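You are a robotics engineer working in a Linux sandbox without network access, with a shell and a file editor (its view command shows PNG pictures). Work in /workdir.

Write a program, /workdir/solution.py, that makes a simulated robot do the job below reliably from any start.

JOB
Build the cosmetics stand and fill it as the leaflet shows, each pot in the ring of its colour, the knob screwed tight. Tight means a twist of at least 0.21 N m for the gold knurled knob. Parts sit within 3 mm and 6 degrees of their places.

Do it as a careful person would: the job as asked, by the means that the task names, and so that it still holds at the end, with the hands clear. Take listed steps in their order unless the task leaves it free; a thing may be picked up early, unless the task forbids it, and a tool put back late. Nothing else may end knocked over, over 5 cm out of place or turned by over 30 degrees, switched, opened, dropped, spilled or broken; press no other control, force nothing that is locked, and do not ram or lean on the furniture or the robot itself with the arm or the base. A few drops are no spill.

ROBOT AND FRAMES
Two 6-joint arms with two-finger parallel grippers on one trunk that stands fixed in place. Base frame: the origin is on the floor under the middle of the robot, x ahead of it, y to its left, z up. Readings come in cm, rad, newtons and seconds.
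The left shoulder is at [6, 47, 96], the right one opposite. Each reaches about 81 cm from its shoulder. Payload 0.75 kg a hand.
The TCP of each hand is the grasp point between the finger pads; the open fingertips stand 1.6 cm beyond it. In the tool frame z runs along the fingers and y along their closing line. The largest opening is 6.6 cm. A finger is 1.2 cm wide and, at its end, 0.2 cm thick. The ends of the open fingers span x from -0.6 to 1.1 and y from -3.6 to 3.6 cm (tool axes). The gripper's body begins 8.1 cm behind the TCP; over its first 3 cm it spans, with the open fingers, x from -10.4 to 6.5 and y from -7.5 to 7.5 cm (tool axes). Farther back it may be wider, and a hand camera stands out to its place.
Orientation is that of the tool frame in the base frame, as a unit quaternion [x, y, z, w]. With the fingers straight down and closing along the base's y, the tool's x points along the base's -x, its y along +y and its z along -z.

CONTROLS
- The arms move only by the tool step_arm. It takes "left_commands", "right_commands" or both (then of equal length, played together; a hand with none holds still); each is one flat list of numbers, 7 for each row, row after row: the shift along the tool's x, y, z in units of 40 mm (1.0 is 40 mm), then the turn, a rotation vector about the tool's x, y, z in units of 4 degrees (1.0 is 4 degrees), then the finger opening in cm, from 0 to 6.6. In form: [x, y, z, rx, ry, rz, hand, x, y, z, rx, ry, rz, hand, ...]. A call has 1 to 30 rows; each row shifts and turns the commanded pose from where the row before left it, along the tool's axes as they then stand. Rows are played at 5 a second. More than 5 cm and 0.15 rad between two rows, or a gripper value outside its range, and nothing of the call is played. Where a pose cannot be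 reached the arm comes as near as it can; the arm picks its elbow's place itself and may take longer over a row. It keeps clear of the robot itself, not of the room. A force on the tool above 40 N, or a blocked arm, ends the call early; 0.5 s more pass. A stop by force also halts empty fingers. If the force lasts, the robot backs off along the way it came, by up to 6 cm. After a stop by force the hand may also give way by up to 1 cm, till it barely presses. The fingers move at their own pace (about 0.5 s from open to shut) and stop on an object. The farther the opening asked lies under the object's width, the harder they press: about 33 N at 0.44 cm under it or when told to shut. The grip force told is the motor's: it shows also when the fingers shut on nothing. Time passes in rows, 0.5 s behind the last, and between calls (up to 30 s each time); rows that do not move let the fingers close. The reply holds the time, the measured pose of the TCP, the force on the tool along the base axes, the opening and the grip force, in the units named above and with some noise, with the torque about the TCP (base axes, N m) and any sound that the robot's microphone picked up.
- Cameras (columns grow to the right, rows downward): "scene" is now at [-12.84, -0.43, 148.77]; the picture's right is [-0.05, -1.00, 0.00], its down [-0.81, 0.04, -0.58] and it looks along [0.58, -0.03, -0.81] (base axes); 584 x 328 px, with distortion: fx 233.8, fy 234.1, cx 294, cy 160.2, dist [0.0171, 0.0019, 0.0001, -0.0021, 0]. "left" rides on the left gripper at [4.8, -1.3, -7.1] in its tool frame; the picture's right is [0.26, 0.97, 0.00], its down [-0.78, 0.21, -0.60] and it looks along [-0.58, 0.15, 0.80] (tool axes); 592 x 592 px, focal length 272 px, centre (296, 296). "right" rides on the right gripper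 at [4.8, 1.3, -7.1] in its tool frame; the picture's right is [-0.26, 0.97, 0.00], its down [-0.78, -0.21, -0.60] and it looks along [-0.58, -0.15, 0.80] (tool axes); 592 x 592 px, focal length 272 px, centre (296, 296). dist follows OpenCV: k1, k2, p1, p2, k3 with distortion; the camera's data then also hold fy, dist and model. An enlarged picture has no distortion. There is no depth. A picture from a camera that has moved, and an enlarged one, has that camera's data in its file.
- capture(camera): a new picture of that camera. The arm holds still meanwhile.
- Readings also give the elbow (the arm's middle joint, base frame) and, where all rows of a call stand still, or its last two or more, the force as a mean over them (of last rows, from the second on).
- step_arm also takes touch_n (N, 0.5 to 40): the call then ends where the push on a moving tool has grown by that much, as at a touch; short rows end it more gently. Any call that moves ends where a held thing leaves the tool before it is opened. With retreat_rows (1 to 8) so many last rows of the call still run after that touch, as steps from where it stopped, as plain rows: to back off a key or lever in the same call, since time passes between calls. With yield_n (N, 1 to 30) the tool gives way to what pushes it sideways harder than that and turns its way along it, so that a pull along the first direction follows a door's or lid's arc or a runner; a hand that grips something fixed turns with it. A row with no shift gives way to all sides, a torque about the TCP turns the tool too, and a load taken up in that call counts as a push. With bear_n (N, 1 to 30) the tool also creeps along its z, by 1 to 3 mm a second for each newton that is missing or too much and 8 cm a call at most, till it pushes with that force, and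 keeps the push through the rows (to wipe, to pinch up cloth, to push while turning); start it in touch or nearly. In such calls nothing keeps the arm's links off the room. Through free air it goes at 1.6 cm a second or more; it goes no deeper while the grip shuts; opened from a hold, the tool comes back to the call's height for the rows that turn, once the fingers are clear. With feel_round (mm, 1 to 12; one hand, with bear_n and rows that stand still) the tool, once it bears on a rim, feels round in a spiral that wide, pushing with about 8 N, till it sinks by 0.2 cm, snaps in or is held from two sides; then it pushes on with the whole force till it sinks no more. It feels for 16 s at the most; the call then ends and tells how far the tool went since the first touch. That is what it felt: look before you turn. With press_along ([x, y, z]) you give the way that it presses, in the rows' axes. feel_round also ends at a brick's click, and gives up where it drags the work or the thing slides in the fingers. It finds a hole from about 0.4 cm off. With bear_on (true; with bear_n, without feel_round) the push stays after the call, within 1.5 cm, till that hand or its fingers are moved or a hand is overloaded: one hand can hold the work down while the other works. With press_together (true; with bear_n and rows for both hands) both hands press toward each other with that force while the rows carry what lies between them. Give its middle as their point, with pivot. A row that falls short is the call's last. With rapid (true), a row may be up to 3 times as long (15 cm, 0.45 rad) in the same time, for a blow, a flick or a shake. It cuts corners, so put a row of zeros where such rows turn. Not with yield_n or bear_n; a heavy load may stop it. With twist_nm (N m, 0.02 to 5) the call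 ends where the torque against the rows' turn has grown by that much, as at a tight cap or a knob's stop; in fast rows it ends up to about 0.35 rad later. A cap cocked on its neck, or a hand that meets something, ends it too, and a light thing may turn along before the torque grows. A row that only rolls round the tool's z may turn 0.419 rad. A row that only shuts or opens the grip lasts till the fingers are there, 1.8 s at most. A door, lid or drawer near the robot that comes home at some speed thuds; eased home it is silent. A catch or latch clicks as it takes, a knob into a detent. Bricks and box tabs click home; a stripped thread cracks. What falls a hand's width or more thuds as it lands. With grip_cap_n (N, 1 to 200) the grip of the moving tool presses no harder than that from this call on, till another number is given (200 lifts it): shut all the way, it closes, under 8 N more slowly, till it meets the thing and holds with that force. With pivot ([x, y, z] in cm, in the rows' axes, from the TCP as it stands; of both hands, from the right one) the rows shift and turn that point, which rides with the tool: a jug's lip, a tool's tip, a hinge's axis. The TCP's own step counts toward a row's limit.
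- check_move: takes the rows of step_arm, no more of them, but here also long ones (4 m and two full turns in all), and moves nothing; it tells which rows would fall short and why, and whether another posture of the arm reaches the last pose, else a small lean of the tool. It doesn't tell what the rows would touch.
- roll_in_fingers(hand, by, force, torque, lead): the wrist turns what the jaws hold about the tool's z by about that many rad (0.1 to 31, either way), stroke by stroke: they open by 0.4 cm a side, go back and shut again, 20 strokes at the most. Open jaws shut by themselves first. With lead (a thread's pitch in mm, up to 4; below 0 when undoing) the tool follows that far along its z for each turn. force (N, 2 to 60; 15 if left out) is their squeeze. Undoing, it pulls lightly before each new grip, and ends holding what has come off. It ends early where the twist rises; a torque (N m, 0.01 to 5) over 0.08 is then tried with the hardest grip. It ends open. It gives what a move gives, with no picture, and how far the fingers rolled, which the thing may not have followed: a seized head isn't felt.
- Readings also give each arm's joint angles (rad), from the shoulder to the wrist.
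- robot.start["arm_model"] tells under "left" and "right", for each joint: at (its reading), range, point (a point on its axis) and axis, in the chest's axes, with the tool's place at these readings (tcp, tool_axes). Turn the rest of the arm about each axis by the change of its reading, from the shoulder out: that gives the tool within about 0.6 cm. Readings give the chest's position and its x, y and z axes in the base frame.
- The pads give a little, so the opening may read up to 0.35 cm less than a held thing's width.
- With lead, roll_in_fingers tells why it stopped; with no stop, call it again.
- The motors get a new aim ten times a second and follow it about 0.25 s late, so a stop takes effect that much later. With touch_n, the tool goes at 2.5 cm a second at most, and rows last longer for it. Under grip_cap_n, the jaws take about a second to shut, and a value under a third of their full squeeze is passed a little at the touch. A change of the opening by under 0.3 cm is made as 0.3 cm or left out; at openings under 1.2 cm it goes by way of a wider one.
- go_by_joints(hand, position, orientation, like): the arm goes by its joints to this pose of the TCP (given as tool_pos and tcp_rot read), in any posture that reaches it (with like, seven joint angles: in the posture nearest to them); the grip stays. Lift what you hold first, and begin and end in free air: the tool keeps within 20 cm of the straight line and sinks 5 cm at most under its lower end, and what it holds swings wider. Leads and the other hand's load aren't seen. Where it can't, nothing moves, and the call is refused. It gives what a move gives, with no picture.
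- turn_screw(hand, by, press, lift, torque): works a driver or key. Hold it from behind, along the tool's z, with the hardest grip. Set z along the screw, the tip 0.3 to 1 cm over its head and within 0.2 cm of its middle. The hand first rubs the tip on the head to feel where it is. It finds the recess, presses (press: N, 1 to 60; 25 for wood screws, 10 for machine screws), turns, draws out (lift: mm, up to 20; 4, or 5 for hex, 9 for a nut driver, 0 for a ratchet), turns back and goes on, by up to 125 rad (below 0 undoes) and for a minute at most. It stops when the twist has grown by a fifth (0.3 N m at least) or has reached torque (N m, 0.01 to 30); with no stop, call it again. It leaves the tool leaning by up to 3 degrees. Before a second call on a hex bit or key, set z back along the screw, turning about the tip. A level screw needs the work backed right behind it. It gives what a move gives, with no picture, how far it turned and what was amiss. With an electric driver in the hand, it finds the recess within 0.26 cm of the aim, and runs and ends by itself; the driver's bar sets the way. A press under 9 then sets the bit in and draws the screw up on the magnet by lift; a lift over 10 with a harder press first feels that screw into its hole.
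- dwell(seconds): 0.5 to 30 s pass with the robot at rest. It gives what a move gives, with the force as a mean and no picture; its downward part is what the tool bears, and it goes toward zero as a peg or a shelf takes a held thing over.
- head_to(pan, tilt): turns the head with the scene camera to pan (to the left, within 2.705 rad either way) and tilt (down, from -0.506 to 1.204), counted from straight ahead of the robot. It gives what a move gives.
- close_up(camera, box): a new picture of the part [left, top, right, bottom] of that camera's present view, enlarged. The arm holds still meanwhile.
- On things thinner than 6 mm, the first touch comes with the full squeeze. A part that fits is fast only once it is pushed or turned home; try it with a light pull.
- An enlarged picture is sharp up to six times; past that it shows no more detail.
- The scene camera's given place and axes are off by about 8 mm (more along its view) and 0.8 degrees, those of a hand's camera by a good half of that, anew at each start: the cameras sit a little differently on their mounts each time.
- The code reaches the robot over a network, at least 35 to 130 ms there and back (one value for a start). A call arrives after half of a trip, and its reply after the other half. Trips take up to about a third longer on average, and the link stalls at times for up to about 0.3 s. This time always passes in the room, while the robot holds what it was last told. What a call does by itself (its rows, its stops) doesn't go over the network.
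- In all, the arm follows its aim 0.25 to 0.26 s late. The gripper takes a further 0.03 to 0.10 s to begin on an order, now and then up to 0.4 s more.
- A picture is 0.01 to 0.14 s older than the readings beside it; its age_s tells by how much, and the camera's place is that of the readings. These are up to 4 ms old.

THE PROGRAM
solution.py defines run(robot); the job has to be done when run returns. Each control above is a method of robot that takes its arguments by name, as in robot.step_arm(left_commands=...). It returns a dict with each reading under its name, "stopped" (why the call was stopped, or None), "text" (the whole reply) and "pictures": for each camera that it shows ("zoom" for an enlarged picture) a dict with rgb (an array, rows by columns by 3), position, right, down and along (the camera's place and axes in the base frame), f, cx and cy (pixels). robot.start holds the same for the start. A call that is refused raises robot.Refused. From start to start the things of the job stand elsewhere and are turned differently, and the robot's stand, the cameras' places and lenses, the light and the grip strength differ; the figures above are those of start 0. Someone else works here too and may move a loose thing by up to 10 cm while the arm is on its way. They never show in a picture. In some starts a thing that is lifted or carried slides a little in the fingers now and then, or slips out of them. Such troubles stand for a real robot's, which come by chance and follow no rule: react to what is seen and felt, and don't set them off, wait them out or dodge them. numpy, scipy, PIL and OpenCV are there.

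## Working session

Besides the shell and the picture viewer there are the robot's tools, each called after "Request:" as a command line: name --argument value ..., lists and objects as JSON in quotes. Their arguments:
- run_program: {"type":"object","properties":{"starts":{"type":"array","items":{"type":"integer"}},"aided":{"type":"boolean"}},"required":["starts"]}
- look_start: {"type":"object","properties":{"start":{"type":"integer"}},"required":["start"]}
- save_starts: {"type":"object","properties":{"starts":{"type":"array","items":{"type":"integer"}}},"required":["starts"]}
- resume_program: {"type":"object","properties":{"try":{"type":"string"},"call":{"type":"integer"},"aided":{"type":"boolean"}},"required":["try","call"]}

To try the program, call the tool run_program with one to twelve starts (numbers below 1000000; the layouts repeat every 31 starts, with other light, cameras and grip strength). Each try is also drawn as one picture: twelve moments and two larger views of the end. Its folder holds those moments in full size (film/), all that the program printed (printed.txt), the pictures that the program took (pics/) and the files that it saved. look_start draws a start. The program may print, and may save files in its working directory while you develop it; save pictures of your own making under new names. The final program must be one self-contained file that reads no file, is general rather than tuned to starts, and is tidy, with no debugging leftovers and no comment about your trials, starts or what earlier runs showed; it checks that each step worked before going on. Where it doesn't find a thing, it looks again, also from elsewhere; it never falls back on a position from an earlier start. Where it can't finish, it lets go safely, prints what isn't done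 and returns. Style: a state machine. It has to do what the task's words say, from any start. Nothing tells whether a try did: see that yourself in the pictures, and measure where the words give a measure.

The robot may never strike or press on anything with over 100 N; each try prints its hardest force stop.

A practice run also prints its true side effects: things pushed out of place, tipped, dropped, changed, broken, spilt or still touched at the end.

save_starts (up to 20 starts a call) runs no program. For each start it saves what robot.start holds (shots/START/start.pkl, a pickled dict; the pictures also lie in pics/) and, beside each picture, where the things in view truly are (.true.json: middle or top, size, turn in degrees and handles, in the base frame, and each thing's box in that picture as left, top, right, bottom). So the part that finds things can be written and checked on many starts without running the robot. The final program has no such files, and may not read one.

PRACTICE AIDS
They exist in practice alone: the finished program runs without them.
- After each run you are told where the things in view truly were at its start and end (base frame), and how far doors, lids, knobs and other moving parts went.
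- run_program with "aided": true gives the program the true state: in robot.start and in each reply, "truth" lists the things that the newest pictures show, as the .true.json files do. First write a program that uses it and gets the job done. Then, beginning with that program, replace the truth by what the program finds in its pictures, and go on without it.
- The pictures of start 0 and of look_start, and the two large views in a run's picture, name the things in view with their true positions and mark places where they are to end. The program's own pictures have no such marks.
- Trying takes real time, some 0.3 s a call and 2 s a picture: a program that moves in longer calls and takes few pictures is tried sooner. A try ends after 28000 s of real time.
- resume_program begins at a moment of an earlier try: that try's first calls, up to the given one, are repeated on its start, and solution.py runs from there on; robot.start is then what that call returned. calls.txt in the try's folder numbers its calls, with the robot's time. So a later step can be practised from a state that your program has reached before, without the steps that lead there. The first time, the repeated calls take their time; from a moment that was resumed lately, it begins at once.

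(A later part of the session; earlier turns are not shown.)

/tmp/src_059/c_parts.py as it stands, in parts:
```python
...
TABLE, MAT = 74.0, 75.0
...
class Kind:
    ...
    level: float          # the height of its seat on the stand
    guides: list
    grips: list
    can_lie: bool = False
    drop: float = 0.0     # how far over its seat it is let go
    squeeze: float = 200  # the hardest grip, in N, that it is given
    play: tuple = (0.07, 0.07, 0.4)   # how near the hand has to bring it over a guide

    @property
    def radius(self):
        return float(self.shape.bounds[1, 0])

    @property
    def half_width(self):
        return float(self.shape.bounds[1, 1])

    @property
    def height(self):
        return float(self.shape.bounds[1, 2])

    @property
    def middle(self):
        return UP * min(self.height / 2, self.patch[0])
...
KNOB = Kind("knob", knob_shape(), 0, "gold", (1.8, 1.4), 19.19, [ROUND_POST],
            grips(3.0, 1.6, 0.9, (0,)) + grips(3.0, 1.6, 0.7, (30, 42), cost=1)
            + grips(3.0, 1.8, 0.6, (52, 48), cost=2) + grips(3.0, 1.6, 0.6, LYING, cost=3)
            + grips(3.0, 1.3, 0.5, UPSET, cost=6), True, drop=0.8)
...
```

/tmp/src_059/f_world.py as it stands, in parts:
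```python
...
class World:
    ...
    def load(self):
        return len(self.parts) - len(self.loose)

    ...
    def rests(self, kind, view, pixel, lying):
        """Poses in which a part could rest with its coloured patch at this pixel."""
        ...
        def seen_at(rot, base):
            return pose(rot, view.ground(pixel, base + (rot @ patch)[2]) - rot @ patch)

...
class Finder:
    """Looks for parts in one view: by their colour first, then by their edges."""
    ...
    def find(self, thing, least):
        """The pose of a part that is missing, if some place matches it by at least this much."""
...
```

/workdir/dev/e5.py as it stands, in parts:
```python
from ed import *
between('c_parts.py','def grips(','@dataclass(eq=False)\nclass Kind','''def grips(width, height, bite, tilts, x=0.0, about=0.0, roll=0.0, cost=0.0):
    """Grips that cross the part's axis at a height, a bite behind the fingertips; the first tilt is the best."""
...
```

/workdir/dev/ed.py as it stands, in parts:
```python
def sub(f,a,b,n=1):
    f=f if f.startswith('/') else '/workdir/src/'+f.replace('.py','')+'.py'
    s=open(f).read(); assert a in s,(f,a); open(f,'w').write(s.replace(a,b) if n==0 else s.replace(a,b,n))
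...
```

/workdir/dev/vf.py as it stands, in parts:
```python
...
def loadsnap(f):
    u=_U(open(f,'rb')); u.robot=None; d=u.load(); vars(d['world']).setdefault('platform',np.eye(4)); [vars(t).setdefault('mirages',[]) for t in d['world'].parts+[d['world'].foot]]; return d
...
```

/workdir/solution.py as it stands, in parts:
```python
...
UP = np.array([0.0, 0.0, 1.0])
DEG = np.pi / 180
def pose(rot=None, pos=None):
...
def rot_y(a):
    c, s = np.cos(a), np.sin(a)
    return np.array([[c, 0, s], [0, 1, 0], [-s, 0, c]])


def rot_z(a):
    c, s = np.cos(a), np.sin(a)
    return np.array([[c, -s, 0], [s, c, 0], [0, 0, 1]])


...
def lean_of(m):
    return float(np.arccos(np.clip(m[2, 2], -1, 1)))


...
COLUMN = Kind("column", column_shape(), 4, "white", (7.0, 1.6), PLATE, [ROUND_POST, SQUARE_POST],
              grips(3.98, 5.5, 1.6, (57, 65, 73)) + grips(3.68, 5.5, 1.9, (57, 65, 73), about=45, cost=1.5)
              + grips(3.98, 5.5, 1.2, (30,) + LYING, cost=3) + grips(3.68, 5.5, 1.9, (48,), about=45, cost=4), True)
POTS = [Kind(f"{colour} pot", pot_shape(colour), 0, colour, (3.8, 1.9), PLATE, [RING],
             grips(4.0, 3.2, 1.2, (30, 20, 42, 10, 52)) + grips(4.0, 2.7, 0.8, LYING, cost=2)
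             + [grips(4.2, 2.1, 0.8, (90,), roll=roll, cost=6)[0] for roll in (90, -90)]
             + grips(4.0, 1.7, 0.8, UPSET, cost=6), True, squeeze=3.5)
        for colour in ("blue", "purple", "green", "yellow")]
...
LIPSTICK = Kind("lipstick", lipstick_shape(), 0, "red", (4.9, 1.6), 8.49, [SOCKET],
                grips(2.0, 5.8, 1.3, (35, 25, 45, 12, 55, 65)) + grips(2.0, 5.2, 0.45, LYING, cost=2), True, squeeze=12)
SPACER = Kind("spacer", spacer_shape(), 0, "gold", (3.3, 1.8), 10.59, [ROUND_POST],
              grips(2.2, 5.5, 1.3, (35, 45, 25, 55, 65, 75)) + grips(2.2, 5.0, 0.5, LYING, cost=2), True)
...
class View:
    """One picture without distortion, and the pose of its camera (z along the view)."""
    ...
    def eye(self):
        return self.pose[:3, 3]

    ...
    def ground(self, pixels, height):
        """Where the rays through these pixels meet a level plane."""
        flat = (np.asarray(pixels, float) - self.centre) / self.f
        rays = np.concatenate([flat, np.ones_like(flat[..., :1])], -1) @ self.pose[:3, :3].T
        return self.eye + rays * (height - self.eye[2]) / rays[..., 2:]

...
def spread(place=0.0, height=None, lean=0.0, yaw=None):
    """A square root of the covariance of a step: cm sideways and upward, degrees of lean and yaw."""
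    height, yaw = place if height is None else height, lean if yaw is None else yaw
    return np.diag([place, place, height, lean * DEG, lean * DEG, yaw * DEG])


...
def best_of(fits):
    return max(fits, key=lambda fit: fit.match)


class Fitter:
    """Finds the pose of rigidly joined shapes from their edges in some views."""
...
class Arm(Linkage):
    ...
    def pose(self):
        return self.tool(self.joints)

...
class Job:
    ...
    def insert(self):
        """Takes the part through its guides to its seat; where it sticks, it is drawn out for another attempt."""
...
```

View /workdir/runs/059_start104/film.png

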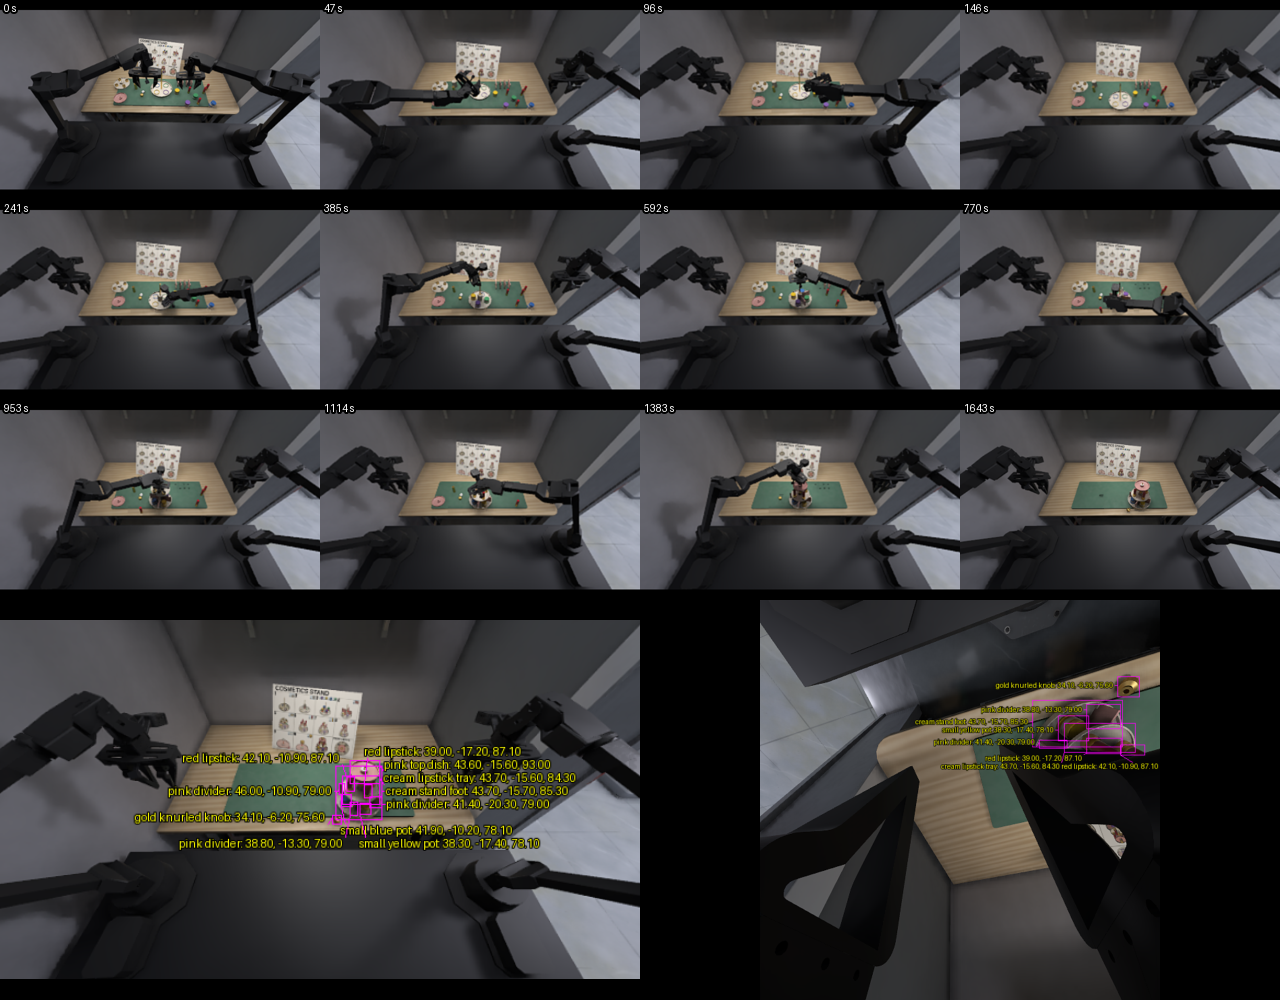

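View /workdir/runs/059_start100/film.png

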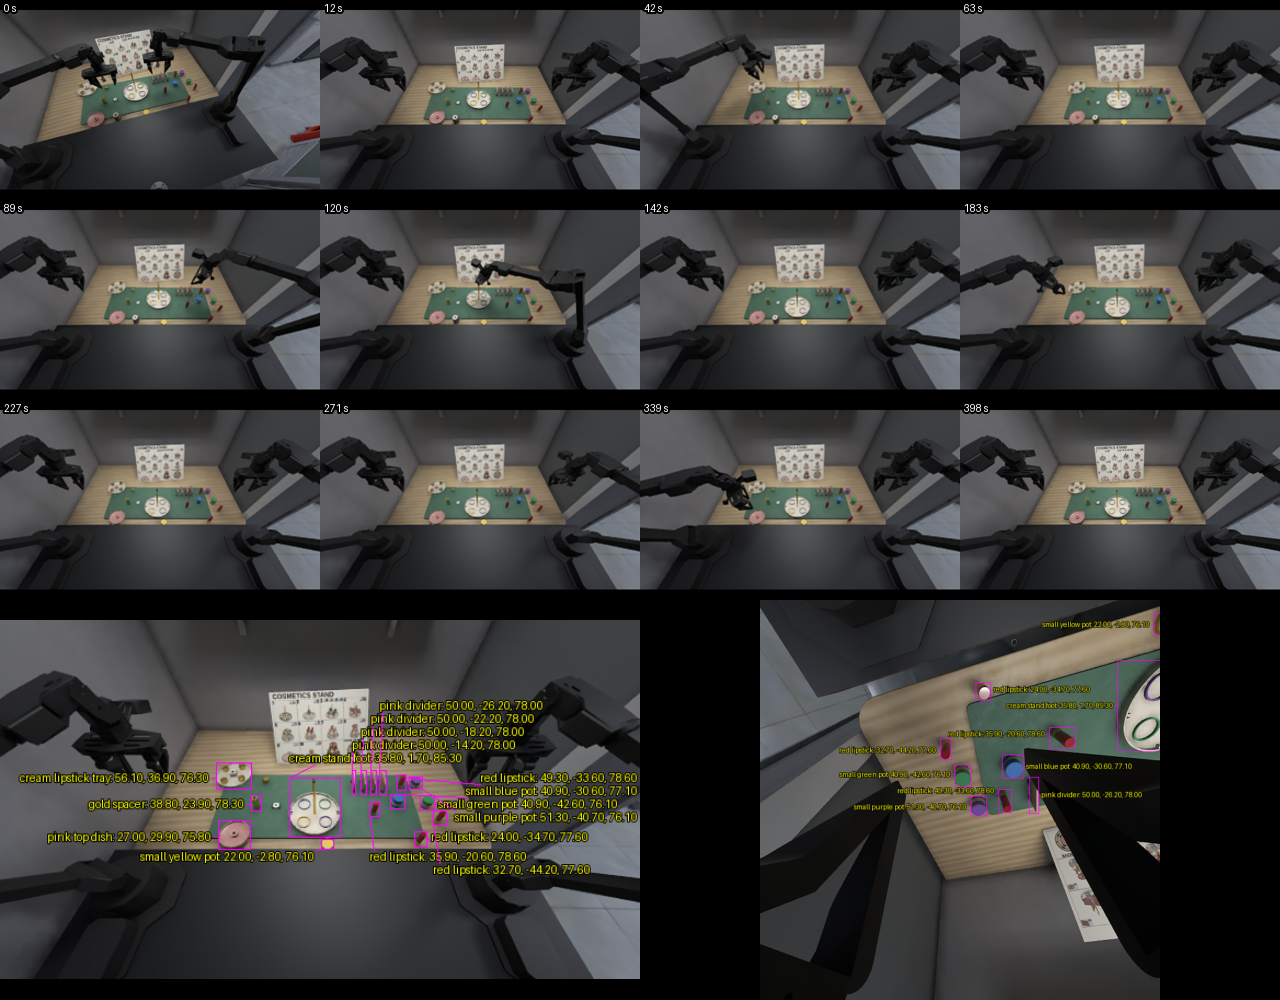

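```bash
cd /workdir && P=runs/059_start104/pics; python3 mont.py v/a.png 4 0.6 $P/1160_zoom.png $P/1182_zoom.png $P/1183_left.png $P/1220_zoom.png $P/1234_zoom.png $P/1249_zoom.png $P/1265_zoom.png $P/1266_right.png; sed -n '/^class Finder/,$p' src/f_world.py
```

```text
class Finder:
    """Looks for parts in one view: by their colour first, then by their edges."""

    CELL = 0.25
    SURE, CERTAIN = 0.66, 0.76

    def __init__(self, world, view, screens=(), wary=False):
        self.world, self.view, self.screens, self.wary = world, view, list(screens), wary
        smooth = cv2.GaussianBlur(view.rgb, (0, 0), 1.0).astype(np.float32)
        on_mat = view.sample(smooth, apply(world.mat, level_grid(np.arange(-14, 15), np.arange(-38, 39), 0)))
        on_mat = on_mat[on_mat.min(2) > 0]
        mat = np.median(on_mat, 0) if len(on_mat) else MAT_COLOUR * 200
        gain = MAT_COLOUR / mat
        self.hsv = cv2.cvtColor(np.minimum(smooth * gain, 255 * gain.min()), cv2.COLOR_RGB2HSV)
        self.hsv[..., 0] = (self.hsv[..., 0] + 60) % 360 - 60
        self.masks = {}

    def mask(self, colour):
        if colour not in self.masks:
            hue, saturation, brightness = COLOURS[colour]
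            inside = cv2.inRange(self.hsv, (hue[0], saturation[0], brightness), (hue[1], saturation[1], 99))
            self.masks[colour] = cv2.dilate(inside, None).astype(np.float32) / 255
        return self.masks[colour]

    def blobs(self, kind):
        """Pixels at which the part's colour shows in about the right size, the likeliest first."""
        height, radius = kind.patch
        grid = level_grid(np.arange(-26, 24, self.CELL), np.arange(-60, 60, self.CELL), height)
        points = apply(self.world.mat, grid)
        top = self.view.sample(self.mask(kind.colour), points)
        if kind in (COLUMN, WASHER):      # their white is all edges, unlike that of paper or of a glare
            edges = (self.view.slope / (12 * self.view.grain)).clip(max=1) ** 2
            top *= cv2.dilate(self.view.sample(edges, points), None)
        taken = np.zeros(self.hsv.shape[:2], np.uint8)
        for shape, place in self.world.things():
            pixels, depth = self.view.project(apply(place, shape.marks[shape.marks[:, 2] < 8, :3]))
            if depth.min() > 1:
                cv2.fillConvexPoly(taken, cv2.convexHull(pixels.astype(np.int32)), 1)
        size = 0.55 * radius / self.CELL
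        score = cv2.GaussianBlur(top, (0, 0), size) - cv2.GaussianBlur(top, (0, 0), 2 * size)
        score[self.view.sample(taken, points) > 0] *= 0.25
        score[on_leaflet(grid)] = 0
        for _ in range(24):
            row, column = np.unravel_index(score.argmax(), score.shape)
            if score[row, column] < 0.02:
                return
            cv2.circle(score, (int(column), int(row)), int((radius + 0.8) / self.CELL), 0, -1)
            yield self.view.project(points[row, column])[0]

    def coloured(self, thing, place, reach=0.0):
        """The share of the part's faces that show their colours at the best pose within reach, and that pose."""
        moves = np.arange(-reach, reach + 0.01, self.CELL)
        moves = level_grid(moves, moves, 0).reshape(-1, 3)
        colours, points = zip(*self.world.paints(thing))
        colours, points = np.repeat(colours, [len(p) for p in points]), apply(place, np.concatenate(points))
        bodies = [(shape, place @ m) for shape, m in self.world.bodies(thing)]
        facing = ~hidden(points, self.view.eye, bodies, Shape.SKIN)
        shown = facing & ~hidden(points, self.view.eye, self.world.screens([thing]) + self.screens, 0)
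        score = np.zeros(len(moves))
        for colour in set(colours[shown]):
            score += self.view.sample(self.mask(colour), points[shown & (colours == colour)] + moves[:, None]).sum(1)
        score = score / max(shown.sum(), 0.6 * facing.sum(), 1) - 0.01 * np.linalg.norm(moves, axis=1)
        return score.max(), shift(*moves[score.argmax()]) @ place

    def fitter(self, thing):
        others = self.world.screens([thing]) + self.screens
        return Fitter([self.view], self.world.bodies(thing), others, thing.kind.middle)

    def ring_colours(self):
        """For each colour, the number of the foot's ring that has it."""
        rings = apply(self.world.foot.pose, [ring_points(k) for k in range(4)])
        shares = {pot.colour: self.view.sample(self.mask(pot.colour), rings).mean(1) for pot in POTS}
        order = max(permutations(range(4)), key=lambda ks: sum(share[k] for share, k in zip(shares.values(), ks)))
        return dict(zip(shares, order))

    def guesses(self, thing, lying):
        """Poses worth a closer look, the likeliest first."""
        kind, found = thing.kind, []
        for rank, pixel in enumerate(self.blobs(kind)):
            for place in self.world.rests(kind, self.view, pixel, lying):
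                if not self.world.crowded(kind, place):
                    share, place = self.coloured(thing, place, 1.5)
                    if share > 0.4:
                        found.append((0.03 * rank - share, place))
            if len(found) > (30 if lying else 60):
                break
        held = [place for place in self.world.holders(kind) if not self.world.crowded(kind, place)]
        return held + [place for _, place in sorted(found, key=lambda f: f[0])[:18 if lying else 45]]

    def confirm(self, thing, least):
        """The pose of a part that was known, or None if the view shows that it has gone."""
        fit = self.fitter(thing).find(thing.pose, spread(0.3, 0.05, 0.5, 2), 1)
        if fit.count < 15:
            return thing.pose
        if fit.match * min(1.0, 0.3 + self.coloured(thing, fit.pose)[0]) < 0.9 * least:
            return None
        return thing.pose if apart(thing.pose, fit.pose)[0] < 0.7 else fit.pose

    def stand(self, least):
        """The stand's pose: the known one if the view agrees with it, else the best one round about, or None."""
        foot, known, fitter = self.world.foot, self.world.foot.pose, self.fitter(self.world.foot)
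        fit = fitter.find(known, spread(0.6, 0.2, 0.3, 5))
        if fit.match < self.SURE:
            pan = Fitter([self.view], [(pan_shape(), np.eye(4))], fitter.others)
            spot = best_of(pan.find(shift(x, y) @ known, spread(1.2, 0.2, 0.3, 0), 1)
                           for x, y in product(range(-12, 13, 3), repeat=2))
            fit = best_of([fit] + [fitter.find(place @ turn, spread(0.6, 0.2, 0.3, 6), 1)
                                   for place in (known, spot.pose) for turn in TURNS[:6]])
        if fit.match < least:
            return None
        places = FOOT.turned_like(fit.pose, known) @ FOOT.turns
        place = places[np.argmax([self.coloured(foot, place)[0] for place in places] + np.array([0.03, 0, 0, 0]))]
        distance, angle = apart(known, place)
        return known if distance < 0.9 and angle < 5 * DEG else upright(place, MAT)

    def is_mirage(self, thing, place):
        return self.wary and any(norm((place - seen)[:3, 3]) < 1.2 and place[:3, 2] @ seen[:3, 2] > 0.9
                                 for seen in thing.mirages)

    def find(self, thing, least):
        """The pose of a part that is missing, if some place matches it by at least this much."""
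        kind, fitter, best, found = thing.kind, self.fitter(thing), least, None
        for lying in (False, True)[:1 + kind.can_lie]:
            if best > self.SURE:
                break
            for guess in self.guesses(thing, lying):
                slack = 3.0 if lean_of(guess) > 0.05 else 0.4
                doubt = spread(0.7 + 0.06 * kind.radius, 0.08 * slack, slack, 12 if kind.folds or lying else 0)
                fit = fitter.find(guess, doubt, 2)
                score = fit.match * min(1.0, 0.1 + self.coloured(thing, fit.pose)[0])
                score -= 0.2 * min(self.world.unsteady(kind, fit.pose), 1.0) + 0.05 * lying
                if score > best and not self.world.crowded(kind, fit.pose) and not self.is_mirage(thing, fit.pose):
                    best, found = score, fit.pose
                if best > self.CERTAIN:
                    break
        return found
```

View /workdir/v/a.png

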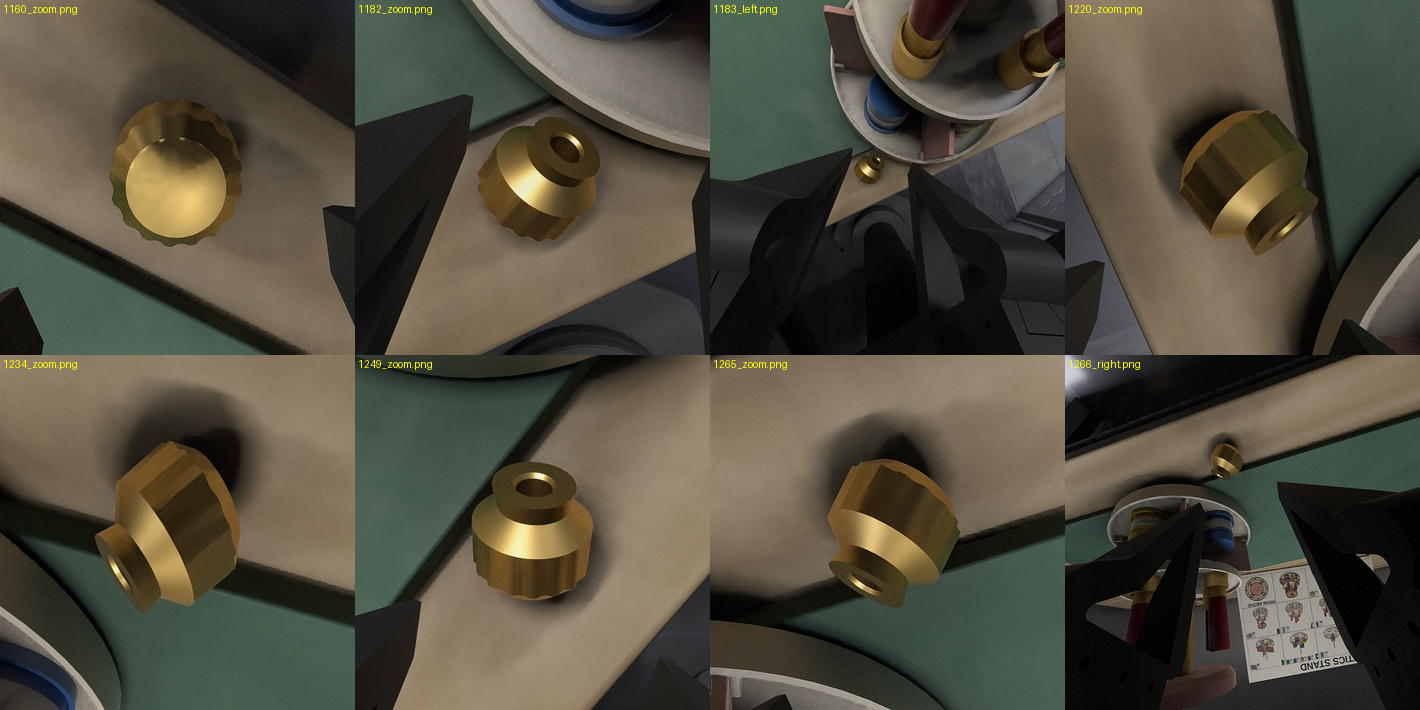

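```bash
cd /workdir; grep -n -A34 'def rests' src/f_world.py; grep -n -A16 'def unsteady' src/f_world.py; grep -n 'lean_of' src/h_plan.py src/i_job.py src/f_world.py; cat dev/q53.py
```

```text
165:    def rests(self, kind, view, pixel, lying):
166-        """Poses in which a part could rest with its coloured patch at this pixel."""
167-        patch = UP * kind.patch[0]
168-
169-        def seen_at(rot, base):
170-            return pose(rot, view.ground(pixel, base + (rot @ patch)[2]) - rot @ patch)
171-
172-        on_rails = seen_at(np.eye(3), MAT + RAILS[2])
173-        if kind is WASHER and norm((on_rails - self.holders(kind)[0])[:3, 3]) < 2.5:
174-            return [on_rails]
175-        if lying:
176-            off = self.off_mat(view.ground(pixel, MAT + kind.radius))[0]
177-            return [seen_at(rot_z(a) @ rot_y(np.pi / 2), z + kind.radius)
178-                    for z, fits in ((MAT, off < 2), (TABLE, off > -1)) if fits for a in np.arange(12) * np.pi / 6]
179-        off, way = self.off_mat(seen_at(np.eye(3), MAT)[:3, 3])
180-        levels = [(np.eye(3), z) for z, fits in ((MAT, off < 2), (TABLE, off > kind.radius - 3)) if fits]
181-        if kind.radius > 1.4 and -2 < off < kind.radius + 1:
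182-            lean = np.arcsin(min((MAT - TABLE) / (kind.radius + max(off, 0)), 0.34))
183-            levels.append((rot_of(np.cross(UP, way) * lean), TABLE + kind.radius * np.sin(lean)))
184-        yaws = yaw_of(self.mat) + np.arange(0, 360 / (kind.folds or 360), 30) * DEG
185-        return [seen_at(rot @ rot_z(a), z) for rot, z in levels for a in yaws]
186-
187-    def holders(self, kind):
188-        """The poses in which racks and rails hold parts of this kind."""
189-        return [self.mat @ shift(*at) for at in {DIVIDER: RACKS, WASHER: [RAILS]}.get(kind, [])]
190-
191-    def unsteady(self, kind, place):
192-        """How far a standing part is from a pose in which mat or table would bear it."""
193-        if lean_of(place) > 5 * DEG:
194-            return 0.0
195-        off = self.off_mat(place[:3, 3])[0]
196-        return max(0.0, off if place[2, 3] > (MAT + TABLE) / 2 else kind.radius - off)
197-
198-    def crowded(self, kind, place):
199-        """Whether a part at this place would stand in the leaflet or in a thing that is known."""
191:    def unsteady(self, kind, place):
192-        """How far a standing part is from a pose in which mat or table would bear it."""
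193-        if lean_of(place) > 5 * DEG:
194-            return 0.0
195-        off = self.off_mat(place[:3, 3])[0]
196-        return max(0.0, off if place[2, 3] > (MAT + TABLE) / 2 else kind.radius - off)
197-
198-    def crowded(self, kind, place):
199-        """Whether a part at this place would stand in the leaflet or in a thing that is known."""
200-        core = apply(place, [UP * kind.height * share for share in (0.15, 0.5, 0.85)])
201-        if on_leaflet(apply(inverse(self.mat), core[1])):
202-            return True
203-        for other in self.loose:
204-            if other.pose is not None:
205-                gap = norm(apply(other.pose, UP * other.kind.height / 2) - core[1])
206-                if gap < max(0.7 * (kind.half_width + other.kind.half_width), 1.5):
207-                    return True
src/h_plan.py:115:        if thing.kind is KNOB and lean_of(grip.tool) < 172 * DEG:
src/h_plan.py:316:        for rest in self.rests(thing, may_lie and lean_of(thing.pose) > 1):
src/h_plan.py:366:        standing = [thing for thing in free if lean_of(thing.pose) < 1]
src/i_job.py:368:        known, lying = inverse(thing.pose) @ visit.place, lean_of(thing.pose) > 1
src/i_job.py:521:            if norm(miss[:3, 3] / play) < 1.4 and lean_of(miss) < (1.4 + 15 * extra) * DEG:
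src/f_world.py:193:        if lean_of(place) > 5 * DEG:
src/f_world.py:350:                slack = 3.0 if lean_of(guess) > 0.05 else 0.4
"""tumble test: q53.py kindname mode(l|u) runs..."""
import vf,sim as S,sys,glob,os
from core import *
name,mode=sys.argv[1:3]
for r in sys.argv[3:]:
    rng=np.random.default_rng(abs(hash(r))%1000 if 0 else sum(map(ord,r+name+mode)))
    fs=[f for f in sorted(glob.glob(vf.rundir(r)+'/snap/*_PICK.pk'))]
    js=[(f,vf.loadsnap(f)) for f in (fs[-3:] if name=='knob' else fs[:12])]
    js=[j for f,j in js if name in j['move'].thing.kind.name and j['move'].onto_stand]
    j=js[rng.integers(len(js))]; W=j['world']; th=j['move'].thing; old=th.pose; k=th.kind; th.pose=None
    for _ in range(300):
        c=old[:3,3]+np.r_[rot_z(rng.uniform(0,7))[:2,0]*rng.uniform(0,8),0]; off=W.off_mat(c)[0]
        z=MAT if off<-1.5 else TABLE if k.radius+.3<off<5 else None
        if z is None or norm((c-W.foot.pose[:3,3])[:2])<FOOT.radius+k.radius+.5 or np.linalg.norm((W.clutter()-c)[:,:2],axis=1).min()<k.radius+.8 or on_leaflet(apply(inverse(W.mat),c)): continue
        rot=rot_z(rng.uniform(0,7))@rot_y(np.pi/2 if mode=='l' else np.pi); c[2]=z+(k.radius if mode=='l' else k.height/2)
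        th.pose=pose(rot,c-rot[:,2]*k.height/2); break
    A=j['arms']; out=[]
    for a in A: a.__class__=S.FakeArm; a.joints=a.park
    t0=time.time() if 0 else 0
    import time; t0=time.time(); start=th.pose[:3,3].round(0).tolist()
    while th.seat is None and len(out)<12:
        m=Planner(W,A).next_move(W.due())
        if not m: out.append('STUCK'); break
        out.append(S.describe(m)); t=m.thing
        if t is W.foot: W.foot.pose=m.put.place@inverse(m.pick.place)@W.foot.pose
        else:
            t.pose=shift(z=-t.kind.drop*m.onto_stand)@m.put.place
            if m.onto_stand: t.seat=min(W.seats(t.kind),key=lambda x:apart(W.foot.pose@x,m.put.place)[0])
    print(r,k.name,mode,start,'%.0fs'%(time.time()-t0),' '.join(out),flush=True)
```

```bash
cd /workdir && python3 - <<'E'
import sys; sys.path.insert(0,'dev')
from ed import sub
sub('f_world.py','''            return [seen_at(rot_z(a) @ rot_y(np.pi / 2), z + kind.radius)
                    for z, fits''','''            return [seen_at(rot_z(a) @ rot, z - (kind.shape.marks[:, :3] @ rot[2]).min()) for rot in kind.tumbles
                    for z, fits''')
sub('f_world.py','[:18 if lying else 45]]','[:22 * len(kind.tumbles) if lying else 45]]')
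sub('c_parts.py','''    @property
    def depth(self):''','''    @property
    def tumbles(self):
        """The tilts in which it rests after a fall: on its side, and the knob also on the bevel round its top."""
        return [rot_y(lean * DEG) for lean in ((90, 135) if self is KNOB else (90,))]

    @property
    def depth(self):''')
E
./build.sh; awk 'length>120' solution.py; cd dev; cat core.py | head -8
sed -e "s/rot_y(np.pi\/2 if mode=='l' else np.pi); c\[2\]=z+(k.radius if mode=='l' else k.height\/2)/rot_y(135*DEG); c[2]=z+1.70/" q53.py > q58.py
(timeout 100 python3 q58.py knob b 057_start79 057_start81 057_start83 057_start85 057_start88 057_start90 > /tmp/q58.txt 2>&1 &)
cat > q59.py <<'E'
from core import *
import json
from PIL import Image
for n in ('1182_zoom','1220_zoom','1234_zoom','1249_zoom','1265_zoom','1183_left','1266_right'):
    f='/workdir/runs/059_start104/pics/'+n; d=json.load(open(f+'.json')); d['rgb']=np.array(Image.open(f+'.png').convert('RGB'))
    v=View(d); hsv=cv2.cvtColor(cv2.GaussianBlur(d['rgb'],(0,0),2),cv2.COLOR_RGB2HSV)
    m=((hsv[...,1]>135)&(hsv[...,0]>12)&(hsv[...,0]<28)&(hsv[...,2]>35)).astype(np.uint8)
    px={'1183_left':(267,283),'1266_right':(270,178)}.get(n) or np.argwhere(m).mean(0)[::-1]
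    ft=Fitter([v],[(KNOB.shape,np.eye(4))],[],KNOB.middle); out=[]
    for rot0 in KNOB.tumbles:
        fs=[]
        for a in np.arange(12)*np.pi/6:
            rot=rot_z(a)@rot0; base=TABLE-(KNOB.shape.marks[:,:3]@rot[2]).min(); p=rot@(UP*1.5)
            fs.append(ft.find(pose(rot,v.ground(np.array(px,float),base+p[2])-p),spread(.8,.24,3,12),2))
        b=best_of(fs); out.append('m%.2f lean %.0f'%(b.match,lean_of(b.pose)/DEG))
    print(n,out,flush=True)
E
timeout 100 python3 q59.py; sleep 20; cat /tmp/q58.txt
```

```text
2716 solution.py
        return held + [place for _, place in sorted(found, key=lambda f: f[0])[:22 * len(kind.tumbles) if lying else 45]]
import glob as _g
for _f in sorted(_g.glob('/workdir/src/*.py')):
    exec(compile(open(_f).read().replace('                if score > best and not','                self.log.append((kind.name, lying, round(score, 2), round(fit.match, 2), fit.pose))\n                if score > best and not'),_f,'exec'),globals())
import pickle
Finder.log=[]
def load(f): return pickle.load(open(f,'rb'))
def overlay(view,bodies,others=(),spacing=4,col=(255,0,255),im=None,scale=1):
    if im is None:
1182_zoom ['m0.33 lean 92', 'm0.72 lean 134']
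1220_zoom ['m0.36 lean 89', 'm0.74 lean 134']
1234_zoom ['m0.33 lean 89', 'm0.74 lean 134']
1249_zoom ['m0.37 lean 93', 'm0.77 lean 134']
1265_zoom ['m0.31 lean 90', 'm0.74 lean 131']
1183_left ['m0.54 lean 90', 'm0.71 lean 136']
1266_right ['m0.53 lean 90', 'm0.66 lean 134']
057_start79 knob b [34.0, 3.0, 77.0] 5s ASIDE-kno:l110/7.4 ASIDE-kno:l62/13.0 ASIDE-kno:l0/0.5 kno:r0/0.6
057_start81 knob b [56.0, 28.0, 78.0] 3s ASIDE-kno:l90/6.3 ASIDE-kno:l42/3.7 kno:l0/0.3
057_start83 knob b [50.0, 18.0, 78.0] 3s ASIDE-kno:l135/7.5 ASIDE-kno:l42/3.7 kno:l0/0.5
057_start85 knob b [22.0, 5.0, 77.0] 3s ASIDE-kno:l135/13.1 ASIDE-kno:l62/7.9 PUSHr40(33,4 +0) kno:l0/1.9
057_start88 knob b [33.0, 23.0, 78.0] 3s ASIDE-kno:l125/7.6 ASIDE-kno:l42/3.7 kno:l0/2.0
057_start90 knob b [28.0, 12.0, 77.0] 5s ASIDE-kno:l110/12.5 ASIDE-kno:l62/7.9 ASIDE-kno:l0/0.5 kno:r0/6.3
```

```bash
cd /workdir && python3 - <<'E'
import sys; sys.path.insert(0,'dev')
from ed import sub
sub('f_world.py','''        return held + [place for _, place in sorted(found, key=lambda f: f[0])[:22 * len(kind.tumbles) if lying else 45]]''','''        most = 22 * len(kind.tumbles) if lying else 45
        return held + [place for _, place in sorted(found, key=lambda f: f[0])[:most]]''')
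E
./build.sh; awk 'length>120' solution.py; diff /tmp/solution_059.py solution.py; cp -r src /tmp/src_060
cd dev; python3 - <<'E'
import vf,glob
from core import *
j=vf.loadsnap(sorted(glob.glob('/workdir/runs/057_start79/snap/*_PICK.pk'))[0]); W=j['world']
import json
from PIL import Image
f='/workdir/runs/059_start104/pics/1266_right'; d=json.load(open(f+'.json')); d['rgb']=np.array(Image.open(f+'.png').convert('RGB')); v=View(d)
for k in (COLUMN,POTS[0],LIPSTICK,SPACER,KNOB):
    r=W.rests(k,v,np.array([270.,178.]),True); print(k.name,len(r),sorted({round(float(p[2,3]),2) for p in r}),k.radius)
th=[t for t in W.parts if t.kind is KNOB][0]; th.pose=None
p=Finder(W,v).find(th,0.45); print(p is not None and (p[:3,3].round(1),lean_of(p)/DEG))
E
cd ..; ls -l --time-style=full-iso runs/059_start91/solution.py runs/059_start9[13]/printed.txt runs/059_start10[14]/film.png | cut -c30-; df -h . | tail -1
```

```text
2717 solution.py
511a512,516
>     def tumbles(self):
>         """The tilts in which it rests after a fall: on its side, and the knob also on the bevel round its top."""
>         return [rot_y(lean * DEG) for lean in ((90, 135) if self is KNOB else (90,))]
> 
>     @property
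1321c1326
<             return [seen_at(rot_z(a) @ rot_y(np.pi / 2), z + kind.radius)
---
>             return [seen_at(rot_z(a) @ rot, z - (kind.shape.marks[:, :3] @ rot[2]).min()) for rot in kind.tumbles
1455c1460,1461
<         return held + [place for _, place in sorted(found, key=lambda f: f[0])[:18 if lying else 45]]
---
>         most = 22 * len(kind.tumbles) if lying else 45
>         return held + [place for _, place in sorted(found, key=lambda f: f[0])[:most]]
column 12 [75.99] 1.99
blue pot 12 [76.0] 2.0
lipstick 12 [75.0] 1.0
spacer 12 [75.1] 1.1
knob 24 [75.5, 76.62] 1.5
(array([33. , -6.6, 76.5]), 134.36925591242357)
069 1970-01-01 00:00:00.000000000 +0000 runs/059_start101/film.png
360 1970-01-01 00:00:00.000000000 +0000 runs/059_start104/film.png
 89 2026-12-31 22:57:09.724593797 +0000 runs/059_start91/printed.txt
321 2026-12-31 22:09:08.337085044 +0000 runs/059_start91/solution.py
 43 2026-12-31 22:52:38.784582369 +0000 runs/059_start93/printed.txt
/dev/vda        252G   50G   32G  62% /
```

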